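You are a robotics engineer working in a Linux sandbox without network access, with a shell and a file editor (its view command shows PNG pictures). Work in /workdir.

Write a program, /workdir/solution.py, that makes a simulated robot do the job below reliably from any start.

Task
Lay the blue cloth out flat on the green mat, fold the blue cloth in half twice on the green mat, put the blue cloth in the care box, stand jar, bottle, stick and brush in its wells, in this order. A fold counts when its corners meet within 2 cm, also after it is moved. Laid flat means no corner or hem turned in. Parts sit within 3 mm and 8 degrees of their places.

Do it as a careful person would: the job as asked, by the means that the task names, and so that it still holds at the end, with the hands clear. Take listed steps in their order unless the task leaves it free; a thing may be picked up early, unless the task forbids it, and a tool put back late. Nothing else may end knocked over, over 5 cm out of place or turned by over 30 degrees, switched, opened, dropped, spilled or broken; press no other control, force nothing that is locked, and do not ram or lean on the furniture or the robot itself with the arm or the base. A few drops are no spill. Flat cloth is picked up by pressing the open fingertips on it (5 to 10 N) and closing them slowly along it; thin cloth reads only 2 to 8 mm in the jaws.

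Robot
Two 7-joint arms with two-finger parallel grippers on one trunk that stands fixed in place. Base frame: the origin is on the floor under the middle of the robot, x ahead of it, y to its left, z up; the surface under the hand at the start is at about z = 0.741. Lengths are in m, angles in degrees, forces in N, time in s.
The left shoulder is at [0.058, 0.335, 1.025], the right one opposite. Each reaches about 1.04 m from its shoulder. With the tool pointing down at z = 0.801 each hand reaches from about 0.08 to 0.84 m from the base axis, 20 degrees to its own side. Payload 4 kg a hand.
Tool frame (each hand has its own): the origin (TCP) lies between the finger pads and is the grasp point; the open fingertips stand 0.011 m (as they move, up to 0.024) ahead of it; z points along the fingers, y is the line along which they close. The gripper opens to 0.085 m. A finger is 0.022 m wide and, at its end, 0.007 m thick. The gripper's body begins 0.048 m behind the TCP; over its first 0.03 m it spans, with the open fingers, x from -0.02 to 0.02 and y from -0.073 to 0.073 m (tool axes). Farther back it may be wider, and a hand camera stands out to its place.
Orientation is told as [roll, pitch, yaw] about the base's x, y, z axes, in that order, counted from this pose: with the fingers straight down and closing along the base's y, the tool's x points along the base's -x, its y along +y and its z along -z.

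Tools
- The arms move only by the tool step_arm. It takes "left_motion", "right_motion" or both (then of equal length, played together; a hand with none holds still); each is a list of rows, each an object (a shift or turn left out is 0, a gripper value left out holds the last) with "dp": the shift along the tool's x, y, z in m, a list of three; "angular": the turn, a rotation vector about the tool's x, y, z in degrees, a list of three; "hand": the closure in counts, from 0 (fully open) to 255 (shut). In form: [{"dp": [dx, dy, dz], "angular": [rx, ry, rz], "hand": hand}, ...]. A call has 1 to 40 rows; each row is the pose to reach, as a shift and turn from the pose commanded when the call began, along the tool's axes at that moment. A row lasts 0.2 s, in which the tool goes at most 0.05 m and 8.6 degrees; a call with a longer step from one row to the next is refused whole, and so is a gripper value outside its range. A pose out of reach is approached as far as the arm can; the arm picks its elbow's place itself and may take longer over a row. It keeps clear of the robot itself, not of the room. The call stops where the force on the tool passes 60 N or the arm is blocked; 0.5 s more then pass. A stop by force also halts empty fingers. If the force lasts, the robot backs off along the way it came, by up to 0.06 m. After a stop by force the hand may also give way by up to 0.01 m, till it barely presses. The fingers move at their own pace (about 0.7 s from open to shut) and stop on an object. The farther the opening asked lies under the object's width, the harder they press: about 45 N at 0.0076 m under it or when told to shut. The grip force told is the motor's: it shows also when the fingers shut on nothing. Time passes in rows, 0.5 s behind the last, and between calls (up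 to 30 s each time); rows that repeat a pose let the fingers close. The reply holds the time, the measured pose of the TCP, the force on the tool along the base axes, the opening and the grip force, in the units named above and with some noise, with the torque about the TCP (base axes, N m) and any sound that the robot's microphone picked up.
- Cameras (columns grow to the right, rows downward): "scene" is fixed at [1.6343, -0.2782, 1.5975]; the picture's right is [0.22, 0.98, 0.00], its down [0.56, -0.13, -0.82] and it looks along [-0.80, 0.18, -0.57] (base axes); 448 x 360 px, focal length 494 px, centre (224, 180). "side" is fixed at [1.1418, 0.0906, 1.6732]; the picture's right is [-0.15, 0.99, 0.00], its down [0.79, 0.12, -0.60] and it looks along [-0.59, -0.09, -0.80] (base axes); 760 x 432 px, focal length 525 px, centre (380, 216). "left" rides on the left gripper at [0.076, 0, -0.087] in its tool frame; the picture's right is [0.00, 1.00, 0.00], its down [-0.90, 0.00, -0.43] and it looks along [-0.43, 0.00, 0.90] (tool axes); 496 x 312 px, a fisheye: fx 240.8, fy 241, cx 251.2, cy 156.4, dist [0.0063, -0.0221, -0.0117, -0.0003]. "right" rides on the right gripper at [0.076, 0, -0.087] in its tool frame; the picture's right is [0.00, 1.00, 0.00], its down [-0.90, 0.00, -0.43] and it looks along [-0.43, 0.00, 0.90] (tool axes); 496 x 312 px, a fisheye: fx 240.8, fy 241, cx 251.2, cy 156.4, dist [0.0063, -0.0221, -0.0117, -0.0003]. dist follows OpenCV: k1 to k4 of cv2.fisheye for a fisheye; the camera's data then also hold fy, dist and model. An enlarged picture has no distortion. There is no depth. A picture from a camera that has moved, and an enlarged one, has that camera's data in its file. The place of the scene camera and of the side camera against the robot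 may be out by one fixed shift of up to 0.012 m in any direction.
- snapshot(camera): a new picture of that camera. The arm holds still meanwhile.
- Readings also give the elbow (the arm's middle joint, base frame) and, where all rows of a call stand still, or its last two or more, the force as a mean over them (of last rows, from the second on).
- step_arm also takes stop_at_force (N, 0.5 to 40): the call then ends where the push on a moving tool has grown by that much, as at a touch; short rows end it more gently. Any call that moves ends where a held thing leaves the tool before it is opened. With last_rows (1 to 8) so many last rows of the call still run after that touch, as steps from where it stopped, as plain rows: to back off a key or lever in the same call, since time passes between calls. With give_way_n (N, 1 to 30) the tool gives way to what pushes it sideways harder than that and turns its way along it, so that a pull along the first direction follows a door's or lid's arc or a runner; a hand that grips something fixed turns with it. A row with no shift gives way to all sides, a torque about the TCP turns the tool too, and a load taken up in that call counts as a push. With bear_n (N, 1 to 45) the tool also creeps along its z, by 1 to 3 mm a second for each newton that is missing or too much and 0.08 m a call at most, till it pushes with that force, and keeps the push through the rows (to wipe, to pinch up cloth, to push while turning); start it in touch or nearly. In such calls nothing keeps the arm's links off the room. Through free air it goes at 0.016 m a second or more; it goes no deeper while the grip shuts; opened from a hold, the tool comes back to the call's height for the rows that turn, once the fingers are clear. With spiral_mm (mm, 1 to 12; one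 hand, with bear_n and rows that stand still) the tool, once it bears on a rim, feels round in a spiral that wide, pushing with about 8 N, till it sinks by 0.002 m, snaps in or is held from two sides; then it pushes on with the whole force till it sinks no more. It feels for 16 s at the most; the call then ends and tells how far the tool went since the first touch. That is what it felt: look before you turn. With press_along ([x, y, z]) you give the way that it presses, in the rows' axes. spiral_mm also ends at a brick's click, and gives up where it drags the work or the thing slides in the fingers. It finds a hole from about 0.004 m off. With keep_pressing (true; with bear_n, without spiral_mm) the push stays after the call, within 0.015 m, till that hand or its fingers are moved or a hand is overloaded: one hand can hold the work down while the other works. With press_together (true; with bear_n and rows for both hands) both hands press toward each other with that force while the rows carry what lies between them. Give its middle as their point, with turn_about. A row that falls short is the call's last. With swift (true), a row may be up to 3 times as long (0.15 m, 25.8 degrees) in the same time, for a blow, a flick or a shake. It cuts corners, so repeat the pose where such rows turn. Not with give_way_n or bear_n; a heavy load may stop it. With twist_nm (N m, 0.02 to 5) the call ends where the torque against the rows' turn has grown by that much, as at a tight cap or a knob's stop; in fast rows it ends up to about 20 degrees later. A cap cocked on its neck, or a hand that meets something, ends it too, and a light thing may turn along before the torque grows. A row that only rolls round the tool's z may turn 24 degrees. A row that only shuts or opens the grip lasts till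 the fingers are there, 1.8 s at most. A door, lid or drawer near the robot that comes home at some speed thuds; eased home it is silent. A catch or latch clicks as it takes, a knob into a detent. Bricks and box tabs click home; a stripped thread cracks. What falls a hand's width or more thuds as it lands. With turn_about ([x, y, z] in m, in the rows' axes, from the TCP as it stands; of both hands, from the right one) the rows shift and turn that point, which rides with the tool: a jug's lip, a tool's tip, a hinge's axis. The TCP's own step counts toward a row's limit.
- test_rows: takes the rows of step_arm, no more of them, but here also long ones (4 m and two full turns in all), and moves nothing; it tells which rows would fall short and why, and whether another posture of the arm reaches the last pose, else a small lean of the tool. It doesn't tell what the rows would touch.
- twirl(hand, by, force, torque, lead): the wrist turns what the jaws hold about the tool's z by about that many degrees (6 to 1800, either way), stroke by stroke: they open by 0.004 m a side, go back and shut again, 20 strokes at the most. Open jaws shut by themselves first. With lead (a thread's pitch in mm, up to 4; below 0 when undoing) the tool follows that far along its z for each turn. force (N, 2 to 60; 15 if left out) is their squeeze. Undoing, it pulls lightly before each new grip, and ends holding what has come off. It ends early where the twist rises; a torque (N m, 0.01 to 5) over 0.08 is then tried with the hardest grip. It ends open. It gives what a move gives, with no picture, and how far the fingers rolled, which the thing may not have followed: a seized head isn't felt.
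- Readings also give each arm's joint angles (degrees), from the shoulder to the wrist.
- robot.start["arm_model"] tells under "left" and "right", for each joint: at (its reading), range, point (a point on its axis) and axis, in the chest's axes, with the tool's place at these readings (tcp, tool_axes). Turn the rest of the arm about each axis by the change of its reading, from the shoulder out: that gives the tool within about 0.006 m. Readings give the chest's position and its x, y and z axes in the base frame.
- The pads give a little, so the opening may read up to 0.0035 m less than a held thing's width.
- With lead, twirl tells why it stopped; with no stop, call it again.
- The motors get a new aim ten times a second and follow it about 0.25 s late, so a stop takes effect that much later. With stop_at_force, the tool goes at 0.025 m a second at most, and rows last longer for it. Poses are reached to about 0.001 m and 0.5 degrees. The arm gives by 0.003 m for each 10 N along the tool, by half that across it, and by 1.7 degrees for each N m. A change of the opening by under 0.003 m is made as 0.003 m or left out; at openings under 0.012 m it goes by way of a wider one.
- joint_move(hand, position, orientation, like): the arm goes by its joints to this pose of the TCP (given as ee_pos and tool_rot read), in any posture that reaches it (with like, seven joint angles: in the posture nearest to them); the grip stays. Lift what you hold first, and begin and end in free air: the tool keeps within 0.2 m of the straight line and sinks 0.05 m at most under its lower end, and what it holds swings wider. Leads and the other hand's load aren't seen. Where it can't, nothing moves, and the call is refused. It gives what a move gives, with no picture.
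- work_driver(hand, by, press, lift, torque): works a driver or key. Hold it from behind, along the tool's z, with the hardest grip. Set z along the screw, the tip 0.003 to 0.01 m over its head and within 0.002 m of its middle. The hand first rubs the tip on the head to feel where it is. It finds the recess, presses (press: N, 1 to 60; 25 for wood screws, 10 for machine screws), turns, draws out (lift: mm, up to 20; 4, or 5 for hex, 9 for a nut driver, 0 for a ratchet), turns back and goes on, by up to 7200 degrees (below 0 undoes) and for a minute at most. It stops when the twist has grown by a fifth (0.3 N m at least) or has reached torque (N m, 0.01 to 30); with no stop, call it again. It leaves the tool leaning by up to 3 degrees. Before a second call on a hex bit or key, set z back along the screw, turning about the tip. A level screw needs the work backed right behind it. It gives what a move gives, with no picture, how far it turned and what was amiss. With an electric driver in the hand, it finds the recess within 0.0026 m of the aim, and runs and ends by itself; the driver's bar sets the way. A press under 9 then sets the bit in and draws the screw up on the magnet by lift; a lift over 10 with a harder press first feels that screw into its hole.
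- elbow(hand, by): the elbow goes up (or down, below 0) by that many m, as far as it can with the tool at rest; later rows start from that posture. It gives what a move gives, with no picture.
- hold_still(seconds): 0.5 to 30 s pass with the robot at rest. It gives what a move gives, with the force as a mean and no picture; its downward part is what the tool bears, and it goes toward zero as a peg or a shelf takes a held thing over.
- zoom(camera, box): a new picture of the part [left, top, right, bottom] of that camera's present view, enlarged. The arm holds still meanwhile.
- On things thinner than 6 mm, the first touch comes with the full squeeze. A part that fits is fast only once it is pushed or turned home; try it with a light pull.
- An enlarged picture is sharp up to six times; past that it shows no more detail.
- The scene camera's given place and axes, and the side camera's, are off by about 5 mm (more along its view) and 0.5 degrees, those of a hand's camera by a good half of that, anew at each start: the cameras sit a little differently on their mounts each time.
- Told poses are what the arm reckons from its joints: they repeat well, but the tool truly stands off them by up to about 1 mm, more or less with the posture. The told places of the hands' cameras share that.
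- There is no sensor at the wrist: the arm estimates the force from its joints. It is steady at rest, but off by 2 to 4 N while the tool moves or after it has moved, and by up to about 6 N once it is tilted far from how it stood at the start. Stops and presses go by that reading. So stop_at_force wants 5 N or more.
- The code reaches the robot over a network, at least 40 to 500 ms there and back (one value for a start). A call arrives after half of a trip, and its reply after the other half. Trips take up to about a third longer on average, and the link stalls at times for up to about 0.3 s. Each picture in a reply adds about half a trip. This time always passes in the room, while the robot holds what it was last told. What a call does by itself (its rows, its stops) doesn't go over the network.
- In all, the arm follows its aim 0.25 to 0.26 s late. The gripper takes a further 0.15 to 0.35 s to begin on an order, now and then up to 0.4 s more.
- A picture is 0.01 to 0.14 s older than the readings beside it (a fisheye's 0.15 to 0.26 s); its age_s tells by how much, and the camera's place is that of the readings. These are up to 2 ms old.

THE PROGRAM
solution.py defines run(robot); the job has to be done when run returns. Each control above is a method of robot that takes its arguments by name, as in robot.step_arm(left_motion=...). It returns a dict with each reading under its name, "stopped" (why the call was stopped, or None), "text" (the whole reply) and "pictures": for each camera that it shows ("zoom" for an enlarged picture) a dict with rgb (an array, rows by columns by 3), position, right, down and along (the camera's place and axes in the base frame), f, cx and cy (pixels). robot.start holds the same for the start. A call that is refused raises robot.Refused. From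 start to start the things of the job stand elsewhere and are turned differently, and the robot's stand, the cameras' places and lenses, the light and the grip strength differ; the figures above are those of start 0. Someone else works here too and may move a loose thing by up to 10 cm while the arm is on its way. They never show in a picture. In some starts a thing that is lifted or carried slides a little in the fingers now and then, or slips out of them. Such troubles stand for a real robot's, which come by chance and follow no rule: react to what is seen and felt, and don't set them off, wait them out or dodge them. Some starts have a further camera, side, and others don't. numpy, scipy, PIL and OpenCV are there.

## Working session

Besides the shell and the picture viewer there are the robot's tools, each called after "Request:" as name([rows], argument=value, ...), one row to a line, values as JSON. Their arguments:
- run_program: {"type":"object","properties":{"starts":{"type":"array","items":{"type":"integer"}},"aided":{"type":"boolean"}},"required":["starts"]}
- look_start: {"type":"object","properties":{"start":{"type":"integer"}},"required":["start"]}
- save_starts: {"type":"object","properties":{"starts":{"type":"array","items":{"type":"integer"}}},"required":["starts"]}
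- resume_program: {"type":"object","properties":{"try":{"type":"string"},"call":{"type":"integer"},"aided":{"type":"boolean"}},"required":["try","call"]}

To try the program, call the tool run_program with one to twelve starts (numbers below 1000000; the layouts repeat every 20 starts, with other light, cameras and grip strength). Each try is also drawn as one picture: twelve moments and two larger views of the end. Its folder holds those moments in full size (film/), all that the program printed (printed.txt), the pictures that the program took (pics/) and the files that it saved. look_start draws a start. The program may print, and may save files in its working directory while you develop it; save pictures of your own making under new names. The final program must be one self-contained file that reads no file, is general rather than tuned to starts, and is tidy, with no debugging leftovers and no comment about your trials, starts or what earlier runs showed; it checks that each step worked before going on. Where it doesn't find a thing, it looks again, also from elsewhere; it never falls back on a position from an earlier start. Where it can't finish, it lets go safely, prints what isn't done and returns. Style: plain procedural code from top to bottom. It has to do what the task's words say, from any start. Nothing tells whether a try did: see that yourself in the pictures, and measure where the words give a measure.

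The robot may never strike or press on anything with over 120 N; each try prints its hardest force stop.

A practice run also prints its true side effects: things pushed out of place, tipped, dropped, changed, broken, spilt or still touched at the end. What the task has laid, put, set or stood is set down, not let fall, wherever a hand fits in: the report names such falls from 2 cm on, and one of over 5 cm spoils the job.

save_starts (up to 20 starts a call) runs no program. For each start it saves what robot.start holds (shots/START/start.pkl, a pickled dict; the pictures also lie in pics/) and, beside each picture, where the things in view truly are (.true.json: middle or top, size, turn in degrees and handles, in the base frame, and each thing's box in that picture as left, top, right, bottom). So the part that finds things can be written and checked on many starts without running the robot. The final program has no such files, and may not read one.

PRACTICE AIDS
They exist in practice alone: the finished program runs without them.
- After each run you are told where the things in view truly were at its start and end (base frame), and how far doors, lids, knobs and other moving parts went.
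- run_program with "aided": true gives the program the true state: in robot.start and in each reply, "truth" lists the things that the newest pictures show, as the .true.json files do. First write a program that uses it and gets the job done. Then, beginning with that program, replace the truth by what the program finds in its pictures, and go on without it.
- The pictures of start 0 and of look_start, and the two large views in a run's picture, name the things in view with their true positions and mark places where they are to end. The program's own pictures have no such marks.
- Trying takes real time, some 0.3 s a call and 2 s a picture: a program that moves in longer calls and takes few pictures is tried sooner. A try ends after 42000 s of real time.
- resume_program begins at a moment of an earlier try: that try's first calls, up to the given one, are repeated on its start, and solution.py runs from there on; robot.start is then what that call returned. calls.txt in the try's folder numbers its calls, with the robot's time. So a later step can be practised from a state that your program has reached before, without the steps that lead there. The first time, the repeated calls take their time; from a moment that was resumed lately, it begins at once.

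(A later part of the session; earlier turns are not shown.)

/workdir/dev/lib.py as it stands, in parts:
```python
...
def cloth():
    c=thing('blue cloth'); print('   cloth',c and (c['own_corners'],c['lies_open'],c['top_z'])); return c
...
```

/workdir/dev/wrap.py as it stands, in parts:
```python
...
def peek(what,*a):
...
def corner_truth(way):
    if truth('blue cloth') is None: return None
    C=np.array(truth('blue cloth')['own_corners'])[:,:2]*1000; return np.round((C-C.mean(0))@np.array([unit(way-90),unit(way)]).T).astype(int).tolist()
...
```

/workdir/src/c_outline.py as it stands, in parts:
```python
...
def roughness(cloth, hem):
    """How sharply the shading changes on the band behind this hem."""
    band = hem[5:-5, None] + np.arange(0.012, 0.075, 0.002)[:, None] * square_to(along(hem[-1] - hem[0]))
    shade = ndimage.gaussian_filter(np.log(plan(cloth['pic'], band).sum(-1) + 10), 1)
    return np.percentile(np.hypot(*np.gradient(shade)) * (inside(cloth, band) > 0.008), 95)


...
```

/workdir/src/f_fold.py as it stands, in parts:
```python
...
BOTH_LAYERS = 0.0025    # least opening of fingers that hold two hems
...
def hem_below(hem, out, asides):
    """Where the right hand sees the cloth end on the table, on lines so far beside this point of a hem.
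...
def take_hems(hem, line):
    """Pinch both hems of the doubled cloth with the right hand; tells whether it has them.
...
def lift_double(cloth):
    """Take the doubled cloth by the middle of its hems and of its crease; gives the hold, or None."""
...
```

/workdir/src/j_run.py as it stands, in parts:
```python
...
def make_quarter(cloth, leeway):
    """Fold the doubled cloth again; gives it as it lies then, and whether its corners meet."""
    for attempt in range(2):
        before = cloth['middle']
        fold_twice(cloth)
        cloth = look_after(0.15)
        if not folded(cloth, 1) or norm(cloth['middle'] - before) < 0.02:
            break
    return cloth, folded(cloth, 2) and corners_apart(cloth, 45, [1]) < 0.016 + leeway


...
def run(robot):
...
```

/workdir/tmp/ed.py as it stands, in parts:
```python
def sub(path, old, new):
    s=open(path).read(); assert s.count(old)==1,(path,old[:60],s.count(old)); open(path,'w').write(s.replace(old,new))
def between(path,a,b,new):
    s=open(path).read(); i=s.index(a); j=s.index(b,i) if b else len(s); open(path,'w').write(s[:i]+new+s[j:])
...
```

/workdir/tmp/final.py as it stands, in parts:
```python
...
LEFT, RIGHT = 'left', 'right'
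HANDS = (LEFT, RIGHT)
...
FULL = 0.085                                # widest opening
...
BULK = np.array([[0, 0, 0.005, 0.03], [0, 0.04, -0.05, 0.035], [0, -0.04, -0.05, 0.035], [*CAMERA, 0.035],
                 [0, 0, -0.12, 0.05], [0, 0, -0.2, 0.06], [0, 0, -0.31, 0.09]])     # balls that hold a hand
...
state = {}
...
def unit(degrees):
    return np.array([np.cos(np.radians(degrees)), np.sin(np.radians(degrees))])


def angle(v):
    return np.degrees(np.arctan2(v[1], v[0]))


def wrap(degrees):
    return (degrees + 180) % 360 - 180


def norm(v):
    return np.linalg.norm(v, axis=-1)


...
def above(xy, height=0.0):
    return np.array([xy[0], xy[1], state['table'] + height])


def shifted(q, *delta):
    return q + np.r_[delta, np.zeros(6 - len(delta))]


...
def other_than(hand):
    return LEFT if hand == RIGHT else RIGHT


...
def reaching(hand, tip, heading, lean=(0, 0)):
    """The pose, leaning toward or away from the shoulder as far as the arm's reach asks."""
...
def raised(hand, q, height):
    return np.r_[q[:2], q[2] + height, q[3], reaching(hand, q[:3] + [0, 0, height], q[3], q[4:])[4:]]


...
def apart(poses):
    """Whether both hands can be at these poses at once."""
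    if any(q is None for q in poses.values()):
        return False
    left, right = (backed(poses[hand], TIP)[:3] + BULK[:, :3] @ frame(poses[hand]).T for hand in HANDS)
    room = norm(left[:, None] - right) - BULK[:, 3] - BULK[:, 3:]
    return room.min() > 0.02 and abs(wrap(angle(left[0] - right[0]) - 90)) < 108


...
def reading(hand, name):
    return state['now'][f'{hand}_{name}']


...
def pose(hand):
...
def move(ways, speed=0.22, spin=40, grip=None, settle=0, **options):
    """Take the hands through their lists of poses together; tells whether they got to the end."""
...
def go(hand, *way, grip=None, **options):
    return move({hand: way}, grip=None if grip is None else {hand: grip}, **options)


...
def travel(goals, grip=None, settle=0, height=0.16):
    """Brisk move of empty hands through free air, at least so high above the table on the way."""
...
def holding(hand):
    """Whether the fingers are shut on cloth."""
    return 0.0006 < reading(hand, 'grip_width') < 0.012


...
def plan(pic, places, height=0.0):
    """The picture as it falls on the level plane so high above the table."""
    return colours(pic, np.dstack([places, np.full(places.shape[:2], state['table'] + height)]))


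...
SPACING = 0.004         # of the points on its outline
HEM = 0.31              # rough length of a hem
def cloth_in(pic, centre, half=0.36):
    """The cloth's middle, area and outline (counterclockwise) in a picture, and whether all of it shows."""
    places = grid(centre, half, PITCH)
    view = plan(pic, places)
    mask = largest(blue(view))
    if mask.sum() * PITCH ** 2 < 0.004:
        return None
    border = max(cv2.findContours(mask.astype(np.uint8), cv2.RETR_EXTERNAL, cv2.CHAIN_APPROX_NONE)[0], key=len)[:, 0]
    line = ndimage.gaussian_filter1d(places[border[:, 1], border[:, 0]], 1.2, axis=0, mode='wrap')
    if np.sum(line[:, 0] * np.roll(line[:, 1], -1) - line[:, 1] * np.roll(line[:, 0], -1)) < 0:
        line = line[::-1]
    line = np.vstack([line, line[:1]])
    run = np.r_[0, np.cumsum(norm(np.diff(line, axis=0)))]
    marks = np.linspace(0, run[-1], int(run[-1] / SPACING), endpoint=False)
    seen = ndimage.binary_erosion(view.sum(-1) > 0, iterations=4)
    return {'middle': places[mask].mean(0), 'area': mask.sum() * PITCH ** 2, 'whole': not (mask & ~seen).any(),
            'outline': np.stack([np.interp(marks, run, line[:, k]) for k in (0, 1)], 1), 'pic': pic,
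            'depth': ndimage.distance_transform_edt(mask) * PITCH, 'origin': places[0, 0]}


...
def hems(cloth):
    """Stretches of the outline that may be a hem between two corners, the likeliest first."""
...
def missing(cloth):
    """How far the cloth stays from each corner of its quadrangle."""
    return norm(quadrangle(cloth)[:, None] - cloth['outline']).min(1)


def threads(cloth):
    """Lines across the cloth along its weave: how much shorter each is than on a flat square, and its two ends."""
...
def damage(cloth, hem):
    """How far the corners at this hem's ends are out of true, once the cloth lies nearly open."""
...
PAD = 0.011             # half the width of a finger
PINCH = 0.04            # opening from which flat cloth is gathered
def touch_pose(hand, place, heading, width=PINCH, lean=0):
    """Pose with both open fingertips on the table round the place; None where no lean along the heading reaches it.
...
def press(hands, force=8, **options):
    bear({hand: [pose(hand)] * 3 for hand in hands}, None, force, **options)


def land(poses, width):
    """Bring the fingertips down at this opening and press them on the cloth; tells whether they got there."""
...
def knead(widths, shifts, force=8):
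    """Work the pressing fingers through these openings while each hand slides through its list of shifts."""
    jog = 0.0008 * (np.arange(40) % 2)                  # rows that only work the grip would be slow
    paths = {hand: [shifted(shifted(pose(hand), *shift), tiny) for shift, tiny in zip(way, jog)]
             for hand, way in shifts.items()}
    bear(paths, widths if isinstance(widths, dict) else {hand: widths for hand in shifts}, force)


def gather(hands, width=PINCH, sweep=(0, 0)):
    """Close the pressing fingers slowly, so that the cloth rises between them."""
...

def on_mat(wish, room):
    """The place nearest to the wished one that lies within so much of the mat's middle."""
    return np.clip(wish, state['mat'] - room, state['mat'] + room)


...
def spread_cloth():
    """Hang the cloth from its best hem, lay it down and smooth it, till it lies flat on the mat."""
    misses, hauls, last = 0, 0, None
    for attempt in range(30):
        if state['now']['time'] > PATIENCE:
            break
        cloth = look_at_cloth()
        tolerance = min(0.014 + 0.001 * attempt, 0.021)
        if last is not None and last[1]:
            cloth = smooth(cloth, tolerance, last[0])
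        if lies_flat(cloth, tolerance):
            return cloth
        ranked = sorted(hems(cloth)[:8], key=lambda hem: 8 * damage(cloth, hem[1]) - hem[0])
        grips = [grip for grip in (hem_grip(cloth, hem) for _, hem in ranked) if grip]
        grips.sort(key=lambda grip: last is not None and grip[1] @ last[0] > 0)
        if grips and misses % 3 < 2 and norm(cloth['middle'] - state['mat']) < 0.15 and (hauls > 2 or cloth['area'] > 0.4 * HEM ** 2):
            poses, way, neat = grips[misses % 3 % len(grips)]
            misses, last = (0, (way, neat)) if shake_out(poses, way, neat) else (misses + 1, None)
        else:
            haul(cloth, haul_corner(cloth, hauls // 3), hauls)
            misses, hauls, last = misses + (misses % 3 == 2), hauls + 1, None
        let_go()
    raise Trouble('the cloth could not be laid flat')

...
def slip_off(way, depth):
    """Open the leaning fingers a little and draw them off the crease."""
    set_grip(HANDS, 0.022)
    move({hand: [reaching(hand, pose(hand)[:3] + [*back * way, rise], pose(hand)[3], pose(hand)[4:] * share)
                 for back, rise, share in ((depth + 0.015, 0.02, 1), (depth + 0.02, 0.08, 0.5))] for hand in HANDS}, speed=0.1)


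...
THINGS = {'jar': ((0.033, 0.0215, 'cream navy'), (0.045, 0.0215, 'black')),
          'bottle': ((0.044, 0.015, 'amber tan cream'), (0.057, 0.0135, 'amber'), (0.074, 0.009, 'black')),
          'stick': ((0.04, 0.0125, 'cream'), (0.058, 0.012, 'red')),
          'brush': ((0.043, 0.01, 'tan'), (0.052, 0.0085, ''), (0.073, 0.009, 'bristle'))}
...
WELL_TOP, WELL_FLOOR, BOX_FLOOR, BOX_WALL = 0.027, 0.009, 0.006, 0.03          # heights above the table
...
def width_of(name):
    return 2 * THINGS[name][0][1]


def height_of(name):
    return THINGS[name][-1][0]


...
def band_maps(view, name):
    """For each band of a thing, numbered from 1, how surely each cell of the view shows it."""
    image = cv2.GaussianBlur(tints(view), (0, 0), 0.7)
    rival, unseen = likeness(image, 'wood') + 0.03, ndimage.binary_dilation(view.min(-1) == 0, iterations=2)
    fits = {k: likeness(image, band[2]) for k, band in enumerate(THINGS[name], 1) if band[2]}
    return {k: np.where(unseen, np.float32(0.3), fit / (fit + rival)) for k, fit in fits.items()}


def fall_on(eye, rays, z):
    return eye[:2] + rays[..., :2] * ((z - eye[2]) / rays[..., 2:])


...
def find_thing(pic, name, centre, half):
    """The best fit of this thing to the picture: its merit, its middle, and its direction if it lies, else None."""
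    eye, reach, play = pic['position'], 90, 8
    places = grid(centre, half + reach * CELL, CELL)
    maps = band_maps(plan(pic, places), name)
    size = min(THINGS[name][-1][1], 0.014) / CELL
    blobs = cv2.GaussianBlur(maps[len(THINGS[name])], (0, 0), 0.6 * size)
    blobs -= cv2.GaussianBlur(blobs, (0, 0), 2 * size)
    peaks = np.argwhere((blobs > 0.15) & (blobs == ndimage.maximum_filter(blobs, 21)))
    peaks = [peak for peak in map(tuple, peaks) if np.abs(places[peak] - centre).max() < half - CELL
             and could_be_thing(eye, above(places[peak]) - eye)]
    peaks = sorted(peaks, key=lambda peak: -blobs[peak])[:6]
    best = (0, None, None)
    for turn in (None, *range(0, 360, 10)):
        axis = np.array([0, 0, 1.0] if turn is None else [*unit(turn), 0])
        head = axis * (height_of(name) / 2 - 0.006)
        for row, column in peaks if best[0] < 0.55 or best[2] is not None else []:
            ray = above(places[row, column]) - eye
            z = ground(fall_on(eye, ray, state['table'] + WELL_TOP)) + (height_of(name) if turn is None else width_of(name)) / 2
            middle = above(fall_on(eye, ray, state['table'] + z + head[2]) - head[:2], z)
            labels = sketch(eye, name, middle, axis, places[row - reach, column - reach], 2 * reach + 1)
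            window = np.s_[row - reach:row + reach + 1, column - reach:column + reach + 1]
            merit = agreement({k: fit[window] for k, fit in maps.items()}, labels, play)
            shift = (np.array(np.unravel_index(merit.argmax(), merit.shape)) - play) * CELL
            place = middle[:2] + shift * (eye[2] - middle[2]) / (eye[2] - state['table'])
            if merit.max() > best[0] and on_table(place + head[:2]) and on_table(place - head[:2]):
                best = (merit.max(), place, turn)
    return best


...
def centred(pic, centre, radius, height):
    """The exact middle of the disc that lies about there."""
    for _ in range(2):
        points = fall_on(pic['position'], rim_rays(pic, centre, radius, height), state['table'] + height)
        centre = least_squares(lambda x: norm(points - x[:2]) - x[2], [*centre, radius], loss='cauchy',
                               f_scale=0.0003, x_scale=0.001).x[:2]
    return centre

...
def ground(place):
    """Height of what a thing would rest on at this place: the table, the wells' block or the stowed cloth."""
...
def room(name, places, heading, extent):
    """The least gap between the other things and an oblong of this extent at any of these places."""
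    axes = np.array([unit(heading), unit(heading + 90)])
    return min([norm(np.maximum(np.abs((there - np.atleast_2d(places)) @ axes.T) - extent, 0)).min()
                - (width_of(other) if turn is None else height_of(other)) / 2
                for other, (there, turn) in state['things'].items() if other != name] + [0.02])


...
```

```bash
cd /workdir && cat src/i_things.py dev/final.py dev/u12.py; cat dev/wrap.py
```

```text
# ---------------------------------------------------------------- standing the things in their wells

HOLD = 0.031            # fingertips above the foot of a standing thing
LEEWAY = 0.018          # opening beyond a thing's width
SLANT = 55              # lean of the hand that takes a lying thing to set it up
LOW = 0.016             # its fingertips from that thing's foot


def relay():
    """The place on the mat where things pass from hand to hand."""
    return on_mat([0.49, state['mat'][1] - 0.02], 0.15)


def note_things(pic, centre, half):
    """Take down where the picture shows the things that are not in their wells yet; tells which it shows."""
    fits = {name: find_thing(pic, name, centre, half) for name in THINGS if name not in state['done']}
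    found = {name: (place, turn) for name, (merit, place, turn) in fits.items()
             if (merit > 0.47 or merit > 0.33 and norm(state['things'].get(name, [place])[0] - place) < 0.015)
             and not any(other > merit and norm(there - place) < 0.02 for other, there, _ in fits.values())}
    peek('say', 'fits', *[(name, round(float(m), 2), turn, off_truth(name, p)) for name, (m, p, turn) in fits.items() if m > 0.3])
    state['things'].update(found)
    return found


def room(name, places, heading, extent):
    """The least gap between the other things and an oblong of this extent at any of these places."""
    axes = np.array([unit(heading), unit(heading + 90)])
    return min([norm(np.maximum(np.abs((there - np.atleast_2d(places)) @ axes.T) - extent, 0)).min()
                - (width_of(other) if turn is None else height_of(other)) / 2
                for other, (there, turn) in state['things'].items() if other != name] + [0.02])


def hold_pose(hand, name, place, heading, lean=0, foot=0.0):
    """Pose that holds the thing standing at this place."""
    q = make_pose(hand, above(place, foot + HOLD + 0.012), heading, lean * unit(heading))
    return backed(q, tips_ahead(width_of(name)) - TIP - 0.012)


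def roomy_pose(hand, name, place):
    """The hold on a standing thing that also reaches the relay place and leaves the fingers most room, if any."""
    best, choice = -np.inf, None
    for heading in bearing(hand, place) + np.arange(-90, 91, 10):
        leans = [lean for lean in sorted(range(-39, 40, 3), key=abs)
                 if all(within_reach(hand, hold_pose(hand, name, p, heading, lean)) for p in (place, relay()))]
        if leans:
            merit = room(name, place, heading, [0.014, (width_of(name) + LEEWAY) / 2 + 0.02])
            merit -= 0.0005 * abs(leans[0]) + 0.00002 * abs(heading - bearing(hand, place))
            if merit > best:
                best, choice = merit, hold_pose(hand, name, place, heading, leans[0], ground(place))
    return choice


def has(hand, name):
    return abs(reading(hand, 'grip_width') - width_of(name)) < 0.005


def take(hand, name, q):
    """Come down round the thing and shut the fingers on it; tells whether they have it."""
    lying = state['things'][name][1] is not None
    go(hand, raised(hand, q, width_of(name) + 0.01 if lying else height_of(name) - HOLD + 0.01), speed=0.1)
    if not go(hand, q, speed=0.05, stop_at_force=8):
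        if not lying or pose(hand)[2] > q[2] + 0.016:
            return False
        go(hand, shifted(pose(hand), 0, 0, 0.004), speed=0.05)
    set_grip([hand], 0)
    peek('say', 'take', hand, name, reading(hand, 'grip_width'), pose(hand)[2] - q[2], off_truth(name, q))
    return has(hand, name)


def release(hand, name):
    set_grip([hand], width_of(name) + 0.01)
    go(hand, backed(pose(hand), 0.065), speed=0.12)


def bring(hand, name, goal):
    """Carry the thing low to a pose, round the other things or else over them; tells whether it is still held."""
    start, lying = pose(hand), state['things'][name][1] is not None
    extent = [0.055, 0.055] if lying else [width_of(name) / 2, width_of(name) / 2 + 0.016]
    vias = [start[:2] + far * unit(way) for far in (0.002, 0.05, 0.1, 0.2) for way in range(0, 360, 15)]
    vias = [via for via in vias if on_table(via) and 0.005 < room(
        name, np.vstack([np.linspace(start[:2], via, 20), np.linspace(via, goal[:2], 40)]), start[3], extent)]
    via = min(vias, key=lambda via: norm(via - start[:2]) + norm(goal[:2] - via), default=start[:2])
    boxed = any(ground(place) for place in np.linspace(start[:2], via, 5)) or ground(goal[:2])
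    up = shifted(start, 0, 0, (0.095 if not vias else BOX_WALL + 0.016 if boxed else 0.02) - ground(start[:2]))
    go(hand, up, np.r_[via, up[2:]], np.r_[goal[:2], max(goal[2], up[2]), goal[3:]], goal, speed=0.15, settle=1)
    return has(hand, name)


def set_down(hand, name, q):
    if bring(hand, name, shifted(q, 0, 0, 0.014)):
        go(hand, shifted(q, 0, 0, -0.002), speed=0.015, stop_at_force=6)


def pass_on(hand, name):
    """Stand the thing on the relay place."""
    q = pose(hand)
    set_down(hand, name, hold_pose(hand, name, relay(), q[3], q[4:] @ unit(q[3]), 0.001))


def turn_round(hand, name):
    """Lay the lying thing on the relay place, square to the right arm."""
    q, out = pose(hand), bearing(hand, relay())
    heading = out + wrap(2 * (bearing(RIGHT, relay()) + 90 - out)) / 2
    lean = (q[4:] @ unit(q[3])) * unit(heading)
    set_down(hand, name, make_pose(hand, above(relay(), 0.003 + 0.0002 * norm(lean)), heading, lean))


def set_upright(hand, name):
    """Swing the lying thing up by a right angle and stand it on the mat."""
    q = pose(hand)
    end = np.r_[above(q, LOW), q[3], (SLANT - 90) * unit(q[3])]
    go(hand, shifted(q, 0, 0, 0.025), shifted(end, 0, 0, 0.025), shifted(end, 0, 0, 0.012), speed=0.1)
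    if has(hand, name):
        go(hand, shifted(end, 0, 0, -0.008), speed=0.012, stop_at_force=5)


def seat(name):
    """Feel the held thing down into its well; tells whether it went in."""
    q = hold_pose(RIGHT, name, state['wells'][name], pose(RIGHT)[3], foot=WELL_FLOOR)
    depth = WELL_TOP - WELL_FLOOR
    if not go(RIGHT, shifted(q, 0, 0, depth + 0.018), speed=0.1, settle=2):
        return False
    go(RIGHT, shifted(q, 0, 0, depth + 0.012), speed=0.03, settle=1)
    peek('say', 'aim', name, pose(RIGHT)[:2] - q[:2], off_truth(name, q), well_error(name))
    go(RIGHT, shifted(q, 0, 0, -0.002), speed=0.012, stop_at_force=6)
    peek('say', 'down', pose(RIGHT)[:3] - q[:3], reading(RIGHT, 'contact_force'))
    if has(RIGHT, name) and pose(RIGHT)[2] > q[2] + depth - 0.007:
        step({RIGHT: [pose(RIGHT)] * 2}, bear_n=8, spiral_mm=3)
        peek('say', 'spiral', pose(RIGHT)[:3] - q[:3], state['now']['stopped'])
    return has(RIGHT, name) and pose(RIGHT)[2] < q[2] + depth - 0.007


def look_at_well(name):
    """From beside the well, take down where it is now; tells by how much it has moved, or None if it is not seen."""
    well = state['wells'][name]
    for radius, half in ((0.05, 0.03), (0.3, 0.15)):
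        pic = close_up(RIGHT, above(well, WELL_TOP), radius)
        place = find_well(pic, name, well, half)
        if place is not None:
            shift = centred(pic, place, WELLS[name], WELL_TOP) - well
            state['wells'] = {other: there + shift for other, there in state['wells'].items()}
            state['things'].update({other: (state['wells'][other], None) for other in state['done']})
            peek('say', 'well', radius, shift)
            return norm(shift)
    return None


def put_in_well(hand, name):
    """Centre the held thing by a second, crosswise grip, bring it beside its well, look, and put it in."""
    out, height = compartment()[1], BOX_WALL + 0.016
    q = make_pose(hand, [*state['things'][name][0], pose(hand)[2]], angle(out) + 90)
    set_grip([hand], width_of(name) + 0.01)
    go(hand, q, spin=80, speed=0.1, settle=1)
    set_grip([hand], 0)
    if not has(hand, name):
        return
    raise_elbows([hand])
    beside = 0.065 * out - 0.01 * square_to(out)
    for _ in range(3):
        if not bring(hand, name, hold_pose(hand, name, state['wells'][name] + beside, q[3], foot=height)):
            return
        moved = look_at_well(name)
        if moved is None:
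            break
        if moved < 0.02:
            if seat(name) or not has(hand, name):
                return
            go(hand, *[hold_pose(hand, name, place, q[3], foot=height)
                       for place in (pose(hand), state['wells'][name] + beside)], speed=0.08)
            break
    pass_on(hand, name)


def in_well(name):
    """Whether the right hand, from over the well, sees the thing's top right above it."""
    well, (top, radius, _) = state['wells'][name], THINGS[name][-1]
    travel({RIGHT: hold_pose(RIGHT, name, well, pose(RIGHT)[3], foot=0.085)}, {RIGHT: 0.06}, settle=1, height=0.11)
    pic = close_up(RIGHT, above(well, 0.05), 0.06)
    place = centred(pic, well, radius, WELL_FLOOR + top)
    places = grid(well, 0.045, CELL)
    fill = band_maps(plan(pic, places, WELL_FLOOR + top), name)[len(THINGS[name])][norm(places - well) < 0.7 * radius].mean()
    peek('say', 'in well', name, fill, place - well, off_truth(name, well))
    return fill > 0.5 and norm(place - well) < 0.005


def next_move(name):
    """The hand that is to take the thing, its pose (None if it cannot reach) and what it is to do with it."""
    place, turn = state['things'][name]
    hand = RIGHT if place[1] < relay()[1] + 0.06 else LEFT
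    if turn is None:
        q = hold_pose(RIGHT, name, place, 0, foot=ground(place))
        if room(name, place, 0, [0.05, 0.05]) > 0.01 and within_reach(RIGHT, shifted(q, 0, 0, 0.1)):
            return RIGHT, q, put_in_well
        return hand, roomy_pose(hand, name, place), pass_on
    foot, out = place - unit(turn) * height_of(name) / 2, bearing(hand, place)
    q = make_pose(RIGHT, above(foot + LOW * unit(turn), PAD), turn + 180, -SLANT * unit(turn))
    if norm(place - relay()) < 0.08 and abs(abs(q[3] - bearing(RIGHT, place)) - 90) < 25 and within_reach(RIGHT, q):
        return RIGHT, q, set_upright
    tip = above(foot + 0.026 * unit(turn), max(ground(place) - 0.006, 0.003))
    return hand, reaching(hand, tip, out + wrap(2 * (turn - out)) / 2), turn_round


def reach_over(name):
    """Bring an open hand over the thing, searching for it if need be; tells the next move, or None."""
    hint, searches = state['things'].get(name, [state['mat'] + [0, 0.3]])[0], 0
    for _ in range(20):
        if name not in state['things']:
            note_things(*look_round(hint, searches), 0.25)
            searches += 1
            continue
        place, turn = state['things'][name]
        hand, q, action = next_move(name)
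        if q is None:
            return None
        hover = raised(hand, q, 0.075) if turn is None else reaching(hand, above(place, 0.11), q[3])
        other = LEFT if hand == RIGHT else RIGHT
        opening = width_of(name) + LEEWAY + (0 if turn is None else 0.006)
        travel({hand: hover, other: rest_pose(other)}, grip={hand: opening}, settle=2, height=0.13)
        pic = close_up(hand, above(place, 0.03), 0.3)
        if name not in note_things(pic, place, 0.16):
            del state['things'][name]
            continue
        seen, lying = state['things'][name]
        if lying is None:
            top, radius, _ = THINGS[name][-1]
            seen = centred(pic, seen, radius, ground(seen) + top)
            state['things'][name] = seen, None
        if norm(seen - place) < 0.015 and (lying is None) == (turn is None) and abs(wrap((lying or 0) - (turn or 0))) < 15:
            raise_elbows([hand])
            return hand, shifted(q, *(seen - place)), action
    return None


def stand_in_well(name):
    """Work the thing, wherever and however it lies, into the right hand and from there into its well."""
    for _ in range(14):
        found = reach_over(name)
        if found is None:
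            break
        hand, q, action = found
        if take(hand, name, q):
            action(hand, name)
        release(hand, name)
        state['things'][name] = backed(pose(hand), -0.065)[:2], None
        if action == put_in_well and norm(pose(hand)[:2] - state['wells'][name]) < 0.08 and in_well(name):
            state['things'][name] = state['wells'][name], None
            state['done'].append(name)
            return
    raise Trouble(f'the {name} could not be stood in its well')
# strips the practice hooks: python3 dev/final.py [out]
import glob,re,sys
s=''.join(open(f).read() for f in sorted(glob.glob('/workdir/src/*.py')))
s=s.replace("    reply = step(paths, widths, bear_n=force, **options)\n","    step(paths, widths, bear_n=force, **options)\n")
s=''.join(l for l in s.splitlines(True) if not l.strip().startswith('peek('))
assert 'peek' not in s and 'DEV' not in s and 'truth' not in s
out=sys.argv[1] if len(sys.argv)>1 else '/workdir/solution.py'
open(out,'w').write(s); compile(s,out,'exec'); print(out,len(s.splitlines()),'lines; longest',max(map(len,s.splitlines())))
_run=run; PATIENCE=600
def run(robot):
    try: _run(Logged(robot))
    except Exception as e:
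        import traceback; print('CRASH',state['now']['time'],traceback.format_exc()[-500:])
    print('done',state['done'],'wall',DEV.get('wall'))

# ---- practice only
import pickle, sys
LOG=[]; DEV={}
def peek(what,*a):
    if isinstance(what,dict):
        extra={k:v for k,v in what.items() if 'reach' in k or 'sound' in k}
        if (what['stopped'] or extra) and 'as much as was asked' not in str(what['stopped']): print('  !',what['time'],DEV['who'],str(what['stopped'])[:70],str(list(extra.values()))[:130] if extra else '')
    elif what=='say': open('notes.txt','a').write(' '.join(str(np.round(x,4).tolist() if isinstance(x,(np.ndarray,float)) else x) for x in (state['now']['time'],*a))+'\n')
    elif what=='cloth':
        C=quadrangle(a[0]); mm=lambda v:np.round(v*1000).astype(int).tolist(); peek('say','cloth',cloth_truth(),'sides',mm(norm(np.roll(C,-1,0)-C)),'gaps',mm(missing(a[0])),'slack',mm(threads(a[0])[0].max()))
    elif what=='tag': DEV['tag']=a[0]
    elif what=='heel': DEV['tag']=what; close_up(RIGHT,a[0],a[1])
    elif what=='data': LOG.append((a[0],a[1],DEV.get('truth'))); pickle.dump(LOG,open('log.pkl','wb'))
    else:
        P=np.array(a[0],float); rad=a[1] if len(a)>1 else 0.2; cam=a[2] if len(a)>2 else 'scene'
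        pic=DEV['pics'].get(cam)
        if not DEV.get('truth'): return
        if cam=='scene' and project(pic,P)[1]>350 and 'side' in DEV['pics']: cam='side'; pic=DEV['pics'][cam]
        if pic is None: return
        DEV['tag']=what
        if cam in HANDS: call('zoom',camera=cam,box=[180,130,320,270]); return
        uv=project(pic,P); r=pic['f']*rad/np.linalg.norm(P-pic['position']); H,Wd=pic['rgb'].shape[:2]
        try: call('zoom',camera=cam,box=[int(max(0,uv[0]-r)),int(max(0,uv[1]-r)),int(min(Wd,uv[0]+r)),int(min(H,uv[1]+r))])
        except Exception as e: pass
def truth(name): return next((t for t in DEV.get('truth') or [] if t['name']==name),None)
def cloth_truth():
    c=truth('blue cloth')
    if c is None: return None
    C=np.array(c['own_corners']); return (c['lies_open'],np.round(np.linalg.norm(C[:,None]-C[None],axis=2)[np.triu_indices(4,1)]*1000).astype(int).tolist())
class Logged:
    def __init__(s,r):
        s.r=r; s.start=r.start; s.Refused=r.Refused; DEV['truth']=r.start.get('truth'); DEV['pics']=dict(r.start.get('pictures',{})); DEV['n']=0
    def __getattr__(s,name):
        def f(**kw):
            fr=sys._getframe(1); names=[]
            while fr and len(names)<8: names.append(fr.f_code.co_name); fr=fr.f_back
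            names=[n for n in names if not n.startswith('<') and n not in('call','step','move','go','travel','snapshot','close_up','peek')]
            DEV['who']='/'.join(names[:2][::-1]); r=getattr(s.r,name)(**kw); DEV['n']+=1
            if 'truth' in r: DEV['truth']=r['truth']
            if 'right_elbow' in r:
                open('steps.txt','a').write(f"{DEV['n']} {r['time']} {name} {DEV['who']} L{r['left_ee_pos']} {r['left_grip_width']} R{r['right_ee_pos']} {r['right_grip_width']} e{r['right_elbow'][1]} j{[round(x) for x in r['left_joint angles'][:3]+r['right_joint angles'][:3]]} {str(r['stopped'])[:50]} {(truth('blue cloth') or {}).get('own_corners')}\n")
                if state['mat'].any(): DEV['wall']=min(DEV.get('wall',(9,)),(round(float(r['right_elbow'][1]-state['mat'][1]+0.56),3),r['time']))
            if name in('zoom','snapshot'):
                cam=kw['camera']; p=dict(r['pictures']['zoom' if name=='zoom' else cam]); p['rgb']=cv2.imencode('.png',p['rgb'])[1]; p['cam']=cam; p['n']=DEV['n']; p['time']=state['now']['time']
                if cam in HANDS: p['tcp'],p['axes']=tool(cam); p['mount']=state['mount'][cam]; p['width']=reading(cam,'grip_width')
                p['state']=pickle.loads(pickle.dumps({k:v for k,v in state.items() if k not in('robot','now','lens')}))
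                LOG.append((DEV.pop('tag',DEV['who']),p,DEV['truth'])); pickle.dump(LOG,open('log.pkl','wb'))
            return r
        return f
KEYS=[[0.61, 0.0, 0.78, 0.292], [0.61, 0.05, 0.753, 0.34], [0.56, -0.1, 0.689, 0.198], [0.56, -0.05, 0.662, 0.196], [0.61, -0.1, 0.75, 0.194], [0.51, -0.1, 0.675, 0.167], [0.56, -0.1, 0.674, 0.183], [0.61, -0.05, 0.707, 0.236], [0.51, -0.15, 0.659, 0.123], [0.61, -0.15, 0.734, 0.141], [0.71, -0.1, 0.833, 0.165], [0.56, -0.05, 0.699, 0.183], [0.61, 0.0, 0.713, 0.323], [0.61, 0.0, 0.749, 0.252], [0.66, -0.1, 0.784, 0.129], [0.51, 0.0, 0.669, 0.289], [0.51, -0.05, 0.63, 0.254], [0.51, 0.0, 0.613, 0.265], [0.56, -0.1, 0.674, 0.253], [0.66, 0.0, 0.799, 0.238]]
def which():
    T={t['name']:t for t in state['robot'].start['truth']}
    return int(np.argmin(np.linalg.norm(np.array(KEYS)-(T['green mat']['top'][:2]+T['blue cloth']['centre'][:2]),axis=1)))
NAMES={'jar':'polish jar','bottle':'dip bottle','stick':'rouge stick','brush':'dusting brush'}
def off_truth(name,q):
    t=truth(NAMES[name]); return None if t is None else (np.round((np.array(t['centre'][:2])-q[:2])*1000).astype(int).tolist(),t['foot_top_z'][0],t['tilt'])
def well_error(name):
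    t=truth('care box')
    return None if t is None else np.round((state['wells'][name]-t['top'][:2]-[-0.14,dict(jar=.07,bottle=.0116,stick=-.0382,brush=-.0828)[name]])*1000,1).tolist()
def corner_truth(way):
    if truth('blue cloth') is None: return None
    C=np.array(truth('blue cloth')['own_corners'])[:,:2]*1000; return np.round((C-C.mean(0))@np.array([unit(way-90),unit(way)]).T).astype(int).tolist()
def hang_truth(hold):
    if truth('blue cloth') is None: return None
    C=np.array(truth('blue cloth')['own_corners'])-pose(RIGHT)[:3]; u=unit(hold['line'])
    return [[int(1000*v) for v in (c[:2]@u,c[2],c[:2]@square_to(u))] for c in C[[1,0,3,2]]]
```

```bash
cd /workdir && cp -r src tmp/src_v049 && cat > tmp/e50.py <<'EOF'
exec(open('/workdir/tmp/ed.py').read())
J='/workdir/src/j_run.py'
between(F,"def take_hems(hem, line):","def lift_double(cloth):",'''def take_hems(hem, line):
    """Pinch both hems of the doubled cloth with the right hand; tells whether it has them, and lets go if not.

    A plain pinch takes the upper layer alone. So the fingers come down aslant, with only their outer edges on the
    bared strip of the lower one.
    """
    out = unit(line)
    if not land({RIGHT: touch_pose(RIGHT, hem - (PAD - 0.001) * out, line, lean=-20)}, PINCH):
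        return False
    gather([RIGHT])
    peek('say', 'gripped', reading(RIGHT, 'grip_width'), corner_truth(0))
    low = pose(RIGHT)
    go(RIGHT, raised(RIGHT, shifted(low, *(-0.002 * out), 0, 0, *(-17 * out - low[4:])), 0.025), speed=0.1, settle=2)
    seen = hem_below(hem, out, [-0.006, 0, 0.006])
    peek('say', 'under', low[4:], seen is None or (seen - hem) @ out, reading(RIGHT, 'grip_width'))
    go(RIGHT, shifted(low, 0, 0, 0.002), speed=0.1)
    thick = holding(RIGHT) and reading(RIGHT, 'grip_width') > BOTH_LAYERS - 0.0001 * state['hangs']
    if thick and (seen is None or (hem - seen) @ out > 0.01):
        return True
    press([RIGHT], 5)
    knead(np.linspace(0.013, PINCH + 0.01, 7), {RIGHT: np.zeros((7, 2))}, 5)
    return False


''')
EOF
cat tmp/ed.py; python3 tmp/e50.py; sed -n 72,105p src/f_fold.py; python3 dev/final.py tmp/fin.py; awk 'length>120{print FILENAME":"FNR": "length}' tmp/fin.py; python3 -m pyflakes tmp/fin.py 2>&1 | head
```

```text
def sub(path, old, new):
    s=open(path).read(); assert s.count(old)==1,(path,old[:60],s.count(old)); open(path,'w').write(s.replace(old,new))
def between(path,a,b,new):
    s=open(path).read(); i=s.index(a); j=s.index(b,i) if b else len(s); open(path,'w').write(s[:i]+new+s[j:])
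A,B,C,D,E,F,G,H,I=['/workdir/src/'+n+'.py' for n in 'a_base b_survey c_outline d_handle e_spread f_fold g_discs h_box i_things'.split()]; W='/workdir/dev/wrap.py'
    for attempt in range(3):
        if not land({**pin, RIGHT: touch_pose(RIGHT, upper - (PAD + 0.002) * out, line)}, PINCH):
            return None
        stroke({LEFT: np.zeros(2), RIGHT: shift}, 5)
        go(RIGHT, raised(RIGHT, pose(RIGHT), 0.02), reaching(RIGHT, above(hem - 0.015 * out, 0.05), line, -15 * out),
           speed=0.1, settle=2)
        hem = hem_below(hem, out, [-0.027, -0.022, 0.022, 0.027])
        if hem is None:
            return None
        pin, upper = {}, upper + shift
        bared = (hem - upper) @ out
        peek('say', 'bared', bared, skew, corner_truth(0))
        if bared > 0.008:
            return hem
        shift = (bared - 0.014) * out
    return None


def take_hems(hem, line):
    """Pinch both hems of the doubled cloth with the right hand; tells whether it has them, and lets go if not.

    A plain pinch takes the upper layer alone. So the fingers come down aslant, with only their outer edges on the
    bared strip of the lower one.
    """
    out = unit(line)
    if not land({RIGHT: touch_pose(RIGHT, hem - (PAD - 0.001) * out, line, lean=-20)}, PINCH):
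        return False
    gather([RIGHT])
    peek('say', 'gripped', reading(RIGHT, 'grip_width'), corner_truth(0))
    low = pose(RIGHT)
    go(RIGHT, raised(RIGHT, shifted(low, *(-0.002 * out), 0, 0, *(-17 * out - low[4:])), 0.025), speed=0.1, settle=2)
    seen = hem_below(hem, out, [-0.006, 0, 0.006])
    peek('say', 'under', low[4:], seen is None or (seen - hem) @ out, reading(RIGHT, 'grip_width'))
    go(RIGHT, shifted(low, 0, 0, 0.002), speed=0.1)
tmp/fin.py 1872 lines; longest 134
tmp/fin.py:587: 126
tmp/fin.py:981: 124
tmp/fin.py:1006: 121
tmp/fin.py:1009: 134
tmp/fin.py:1040: 127
tmp/fin.py:1199: 124
tmp/fin.py:1252: 123
tmp/fin.py:1375: 128
tmp/fin.py:1497: 123
tmp/fin.py:1687: 125
tmp/fin.py:1733: 123
python3.13: No module named pyflakes
```

```bash
cd /workdir && awk 'length>120{print FNR": "$0}' tmp/fin.py; python3 - <<'EOF'
import ast,re
s=open('/workdir/tmp/fin.py').read(); t=ast.parse(s)
names=[n.name for n in t.body if isinstance(n,(ast.FunctionDef,ast.ClassDef))]
for n in t.body:
    if isinstance(n,ast.Assign):
        for x in ast.walk(n.targets[0]):
            if isinstance(x,ast.Name): names.append(x.id)
for n in names:
    c=len(re.findall(r'\b'+n+r'\b',s))
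    if c<2: print('unused',n)
import collections
print([n for n,c in collections.Counter(names).items() if c>1])
# unused locals / params
for f in t.body:
    if isinstance(f,ast.FunctionDef):
        st={x.id for x in ast.walk(f) if isinstance(x,ast.Name) and isinstance(x.ctx,ast.Store)}|{a.arg for a in f.args.args}
        ld={x.id for x in ast.walk(f) if isinstance(x,ast.Name) and isinstance(x.ctx,ast.Load)}
        u=st-ld-{'_'}
        if u: print(f.name,'unused',u)
        sh=st&set(names)
        if sh: print(f.name,'shadows',sh)
EOF
```

```text
587:     return (cloth['area'] > 0.98 * HEM ** 2 and threads(cloth)[0].max() < tolerance and missing(cloth).max() < 0.7 * tolerance
981:         chosen = (2, 6) if short[[2, 6]].min() > tolerance else sorted((first, second)) if short[second] > 0.01 else [first]
1006:         ranked = sorted(hems(cloth)[:8], key=lambda hem: 8 * (damage(cloth, hem[1]) + roughness(cloth, hem[1])) - hem[0])
1009:         if grips and misses % 4 < 3 and norm(cloth['middle'] - state['mat']) < 0.15 and (hauls > 2 or cloth['area'] > 0.4 * HEM ** 2):
1040:                  for back, rise, share in ((depth + 0.015, 0.02, 1), (depth + 0.02, 0.08, 0.5))] for hand in HANDS}, speed=0.1)
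1199:     choices = [{LEFT: touch_pose(LEFT, left, angle(-line), lean=lean), RIGHT: touch_pose(RIGHT, right, angle(-line) + turn)}
1252:     go(RIGHT, *[reaching(RIGHT, above(middle + ahead * way, height), angle(out)) for ahead, height in profile], speed=0.06)
1375:             z = ground(fall_on(eye, ray, state['table'] + WELL_TOP)) + (height_of(name) if turn is None else width_of(name)) / 2
1497:                 travel({RIGHT: reaching(RIGHT, above(middle, 0.085), heading)}, grip={RIGHT: FULL}, settle=2, height=0.085)
1687:     fill = band_maps(plan(pic, places, WELL_FLOOR + top), name)[len(THINGS[name])][norm(places - well) < 0.7 * radius].mean()
1733:         if norm(seen - place) < 0.015 and (lying is None) == (turn is None) and abs(wrap((lying or 0) - (turn or 0))) < 15:
[]
apart shadows {'room'}
cloth_in shadows {'run'}
on_mat shadows {'room'}
spread_cloth unused {'attempt'}
bare_lower_hem unused {'attempt'}
make_double unused {'attempt'}
make_quarter unused {'attempt'}
```

```bash
cd /workdir && cat > tmp/e51.py <<'EOF'
exec(open('/workdir/tmp/ed.py').read())
J='/workdir/src/j_run.py'
sub(C,"""    return (cloth['area'] > 0.98 * HEM ** 2 and threads(cloth)[0].max() < tolerance and missing(cloth).max() < 0.7 * tolerance
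            and np.abs""","""    return (cloth['area'] > 0.98 * HEM ** 2 and threads(cloth)[0].max() < tolerance
            and missing(cloth).max() < 0.7 * tolerance
            and np.abs""")
sub(E,"""        chosen = (2, 6) if short[[2, 6]].min() > tolerance else sorted((first, second)) if short[second] > 0.01 else [first]
""","""        worst = sorted((first, second)) if short[second] > 0.01 else [first]
        chosen = (2, 6) if short[[2, 6]].min() > tolerance else worst
""")
sub(E,"""        ranked = sorted(hems(cloth)[:8], key=lambda hem: 8 * (damage(cloth, hem[1]) + roughness(cloth, hem[1])) - hem[0])
""","""        ranked = sorted(hems(cloth)[:8],
                        key=lambda hem: 8 * (damage(cloth, hem[1]) + roughness(cloth, hem[1])) - hem[0])
""")
sub(E,"""        if grips and misses % 4 < 3 and norm(cloth['middle'] - state['mat']) < 0.15 and (hauls > 2 or cloth['area'] > 0.4 * HEM ** 2):
""","""        ready = norm(cloth['middle'] - state['mat']) < 0.15 and (hauls > 2 or cloth['area'] > 0.4 * HEM ** 2)
        if ready and grips and misses % 4 < 3:
""")
sub(E,"    for attempt in range(30):","    for _ in range(30):")
sub(E,"""def on_mat(wish, room):
    \"\"\"The place nearest to the wished one that lies within so much of the mat's middle.\"\"\"
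    return np.clip(wish, state['mat'] - room, state['mat'] + room)""","""def on_mat(wish, play):
    \"\"\"The place nearest to the wished one that lies within so much of the mat's middle.\"\"\"
    return np.clip(wish, state['mat'] - play, state['mat'] + play)""")
sub(A,"""    room = norm(left[:, None] - right) - BULK[:, 3] - BULK[:, 3:]
    return room.min()""","""    gaps = norm(left[:, None] - right) - BULK[:, 3] - BULK[:, 3:]
    return gaps.min()""")
sub(C,"""    run = np.r_[0, np.cumsum(norm(np.diff(line, axis=0)))]
    marks = np.linspace(0, run[-1], int(run[-1] / SPACING), endpoint=False)""","""    arc = np.r_[0, np.cumsum(norm(np.diff(line, axis=0)))]
    marks = np.linspace(0, arc[-1], int(arc[-1] / SPACING), endpoint=False)""")
sub(C,"np.interp(marks, run, line[:, k])","np.interp(marks, arc, line[:, k])")
sub(F,"""    move({hand: [reaching(hand, pose(hand)[:3] + [*back * way, rise], pose(hand)[3], pose(hand)[4:] * share)
                 for back, rise, share in ((depth + 0.015, 0.02, 1), (depth + 0.02, 0.08, 0.5))] for hand in HANDS}, speed=0.1)
""","""    profile = ((depth + 0.015, 0.02, 1), (depth + 0.02, 0.08, 0.5))
    move({hand: [reaching(hand, pose(hand)[:3] + [*back * way, rise], pose(hand)[3], pose(hand)[4:] * share)
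                 for back, rise, share in profile] for hand in HANDS}, speed=0.1)
""")
sub(F,"""    for attempt in range(3):
        if not land({**pin""","""    for _ in range(3):
        if not land({**pin""")
sub(F,"""    choices = [{LEFT: touch_pose(LEFT, left, angle(-line), lean=lean), RIGHT: touch_pose(RIGHT, right, angle(-line) + turn)}
               for lean""","""    heading = angle(-line)
    choices = [{LEFT: touch_pose(LEFT, left, heading, lean=lean), RIGHT: touch_pose(RIGHT, right, heading + turn)}
               for lean""")
sub(F,"""    go(RIGHT, *[reaching(RIGHT, above(middle + ahead * way, height), angle(out)) for ahead, height in profile], speed=0.06)
""","""    go(RIGHT, *[reaching(RIGHT, above(middle + ahead * way, height), angle(out)) for ahead, height in profile],
       speed=0.06)
""")
sub(G,"""            z = ground(fall_on(eye, ray, state['table'] + WELL_TOP)) + (height_of(name) if turn is None else width_of(name)) / 2
""","""            z = ground(fall_on(eye, ray, state['table'] + WELL_TOP)) + tall / 2
""")
sub(G,"""        head = axis * (height_of(name) / 2 - 0.006)
""","""        head, tall = axis * (height_of(name) / 2 - 0.006), height_of(name) if turn is None else width_of(name)
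""")
sub(H,"""                travel({RIGHT: reaching(RIGHT, above(middle, 0.085), heading)}, grip={RIGHT: FULL}, settle=2, height=0.085)
""","""                travel({RIGHT: reaching(RIGHT, above(middle, 0.085), heading)}, {RIGHT: FULL}, settle=2, height=0.085)
""")
sub(I,"""    fill = band_maps(plan(pic, places, WELL_FLOOR + top), name)[len(THINGS[name])][norm(places - well) < 0.7 * radius].mean()
""","""    head = band_maps(plan(pic, places, WELL_FLOOR + top), name)[len(THINGS[name])]
    fill = head[norm(places - well) < 0.7 * radius].mean()
""")
sub(I,"""        if norm(seen - place) < 0.015 and (lying is None) == (turn is None) and abs(wrap((lying or 0) - (turn or 0))) < 15:
""","""        same_way = (lying is None) == (turn is None) and abs(wrap((lying or 0) - (turn or 0))) < 15
        if same_way and norm(seen - place) < 0.015:
""")
sub(I,"        other = LEFT if hand == RIGHT else RIGHT\n","        other = other_than(hand)\n")
sub(J,"""    for attempt in range(3):
        fold_once""","""    for _ in range(3):
        fold_once""")
sub(J,"""    for attempt in range(2):
        before""","""    for _ in range(2):
        before""")
EOF
python3 tmp/e51.py && python3 dev/final.py && cat dev/fake.py | head -60
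```

```text
/workdir/solution.py 1881 lines; longest 120
# kinematic stand-in: python3 dev/fake.py [layout] ; runs solution.py against a drawn table
import sys,pickle,json,os,numpy as np,cv2
from scipy.spatial.transform import Rotation as Rot
sys.path.insert(0,'/workdir'); os.chdir('/workdir/tmp')
import solution as S
K=int(sys.argv[1]) if len(sys.argv)>1 else 0
st=pickle.load(open(f'/workdir/shots/{K}/start.pkl','rb')); T={t['name']:t for t in json.load(open(f'/workdir/shots/{K}/pics/000_scene.true.json'))['things']}
mat=np.array(T['green mat']['top'][:2]); D=np.diag([-1.,1,-1])
def rect(c,a,b,deg=0):
    e=S.unit(deg); n=S.square_to(e); return np.array([c+e*a*i+n*b*j for i,j in((-1,-1),(1,-1),(1,1),(-1,1))])
class Fake:
    class Refused(Exception): pass
    def __init__(s):
        s.start=dict(st,truth=list(T.values())); s.t=0
        s.p={h:np.array(st[h+'_ee_pos']) for h in S.HANDS}; s.R={h:Rot.from_euler('xyz',st[h+'_tool_rot'],degrees=True).as_matrix()@D for h in S.HANDS}
        s.head={h:180*round((S.angle(s.p[h][:2]-[.058,.335*S.SIGN[h]])-S.SIGN[h]*(8+st[h+'_joint angles'][6]))/180) for h in S.HANDS}; s.w={h:0.085 for h in S.HANDS}; s.n=0; s.has={}; s.items={n:np.r_[T[v]['centre'][:2],0.741] for n,v in S.NAMES.items()}
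        c=np.array(T['blue cloth']['own_corners'])[:,:2]; s.poly=np.array([c[3],c[3]+[0.08,-0.03],c[3]+[0.16,-0.01],c[2],c[0]+[0.03,0.04],c[0],c[1]])
    def reply(s,stopped=None):
        r={'time':round(s.t,1),'stopped':stopped,'text':'','truth':list(T.values())}
        for h in S.HANDS:
            r[h+'_ee_pos']=s.p[h].tolist(); r[h+'_tool_rot']=Rot.from_matrix(s.R[h]@D).as_euler('xyz',degrees=True).tolist(); r[h+'_grip_width']=s.w[h]; r[h+'_grip_force']=30.; r[h+'_contact_force']=[0,0,0]; r[h+'_torque']=[0,0,0]; r[h+'_elbow']=((S.shoulder(h)+s.p[h]-0.31*s.R[h][:,2])/2+[0,0,0.3]).tolist() if 'chest' in S.state else [0,0,0]
            r[h+'_joint angles']=[0]*6+[S.SIGN[h]*(S.bearing(h,s.p[h])-s.head[h])-8]
        return r
    def step_arm(s,**kw):
        s.n+=1; k=3 if kw.get('swift') else 1; ns=set(); who=[]; fr=sys._getframe(1)
        while fr: who.append(fr.f_code.co_name); fr=fr.f_back
        for h in S.HANDS:
            rows=kw.get(h+'_motion')
            if not rows: continue
            json.dumps(rows); ns.add(len(rows)); p0,R0=s.p[h],s.R[h]; warn=None
            for i,row in enumerate(rows):
                p=p0+R0@row.get('dp',[0,0,0]); R=R0@Rot.from_rotvec(row.get('angular',[0,0,0]),degrees=True).as_matrix()
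                d=np.linalg.norm(p-s.p[h]); a=np.degrees(Rot.from_matrix(s.R[h].T@R).magnitude())
                if d>0.05*k or a>8.6*k: raise Fake.Refused(f'row {i} {d} {a} {who[:6]}')
                pp=s.p[h]; s.p[h],s.R[h]=p,R; z=R[:,2]; lean=S.along(z[:2])*np.degrees(np.arctan2(np.hypot(*z[:2]),-z[2]))
                s.head[h]+=S.wrap(S.angle(S.tilt(lean).T@R[:,0])-s.head[h]); w=np.linalg.norm(p-0.31*z-S.shoulder(h))
                if not 0.295<w<0.72: warn=f'stretch {w:.3f}'
                if abs(s.head[h]-S.bearing(h,p))>166: warn=f'heading {s.head[h]:.0f}'
                if s.has.get(h): s.items[s.has[h]]=s.items[s.has[h]]+p-pp
                if 'hand' in row:
                    want=0.085*(1-row['hand']/255); lim=s.held(h,who); s.w[h]=max(want,lim); s.has[h]=s.near if want<lim else None
            if warn: print('  fake:',h,warn,[n for n in who[1:9] if n not in('f','call','step','move')])
        assert len(ns)==1 and max(ns)<=40; s.t+=0.2*max(ns)+0.6
        c=S.on_mat([0.58,0],0.02)
        if 'haul' in who and 'bear' in who: s.poly=S.on_mat([0.5,0],0.02)+np.array([[-0.15,-0.15],[0.17,-0.14],[0.15,0.17],[-0.1,0.15],[-0.13,0.05]])
        if 'spread_fingers' in who and 'lift' in who: s.poly=rect(c,0.158,0.158,2)
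        if 'lay' in who or 'stow_cloth' in who:
            if 'fold_once' in who or 'undo_second_fold' in who: s.poly=rect(S.on_mat([0.5,-0.15],[0.115,0.04]),0.078,0.157,1)
            elif 'fold_twice' in who: s.poly=rect(S.on_mat([0.6,0],[0.045,0.04]),0.08,0.08,45)
            elif 'stow_cloth' in who: s.poly=rect(mat+[0.005,-0.345],0.08,0.08,0)
            else: s.poly=rect(c,0.158,0.158,2); s.poly[K%4]+=(c-s.poly[K%4])*np.array([0.18,0.02])
        return s.reply()
    def held(s,h,who):
        tip=s.p[h]+0.012*s.R[h][:,2]
        for n,I in s.items.items():
            if s.has.get(h)==n or (np.linalg.norm(tip[:2]-I[:2])<0.012 and I[2]<tip[2]<I[2]+0.06): s.near=n; return S.width_of(n)
        s.near=None
        return 0.003 if tip[2]<0.78 or s.w[h]<0.004 else 0
    def elbow(s,hand,by): s.t+=1.5; return s.reply()
    def joint_move(s,hand,position,orientation,like): s.p[hand]=np.array(position); s.R[hand]=Rot.from_euler('xyz',orientation,degrees=True).as_matrix()@D; s.head[hand]=0; return s.reply()
```

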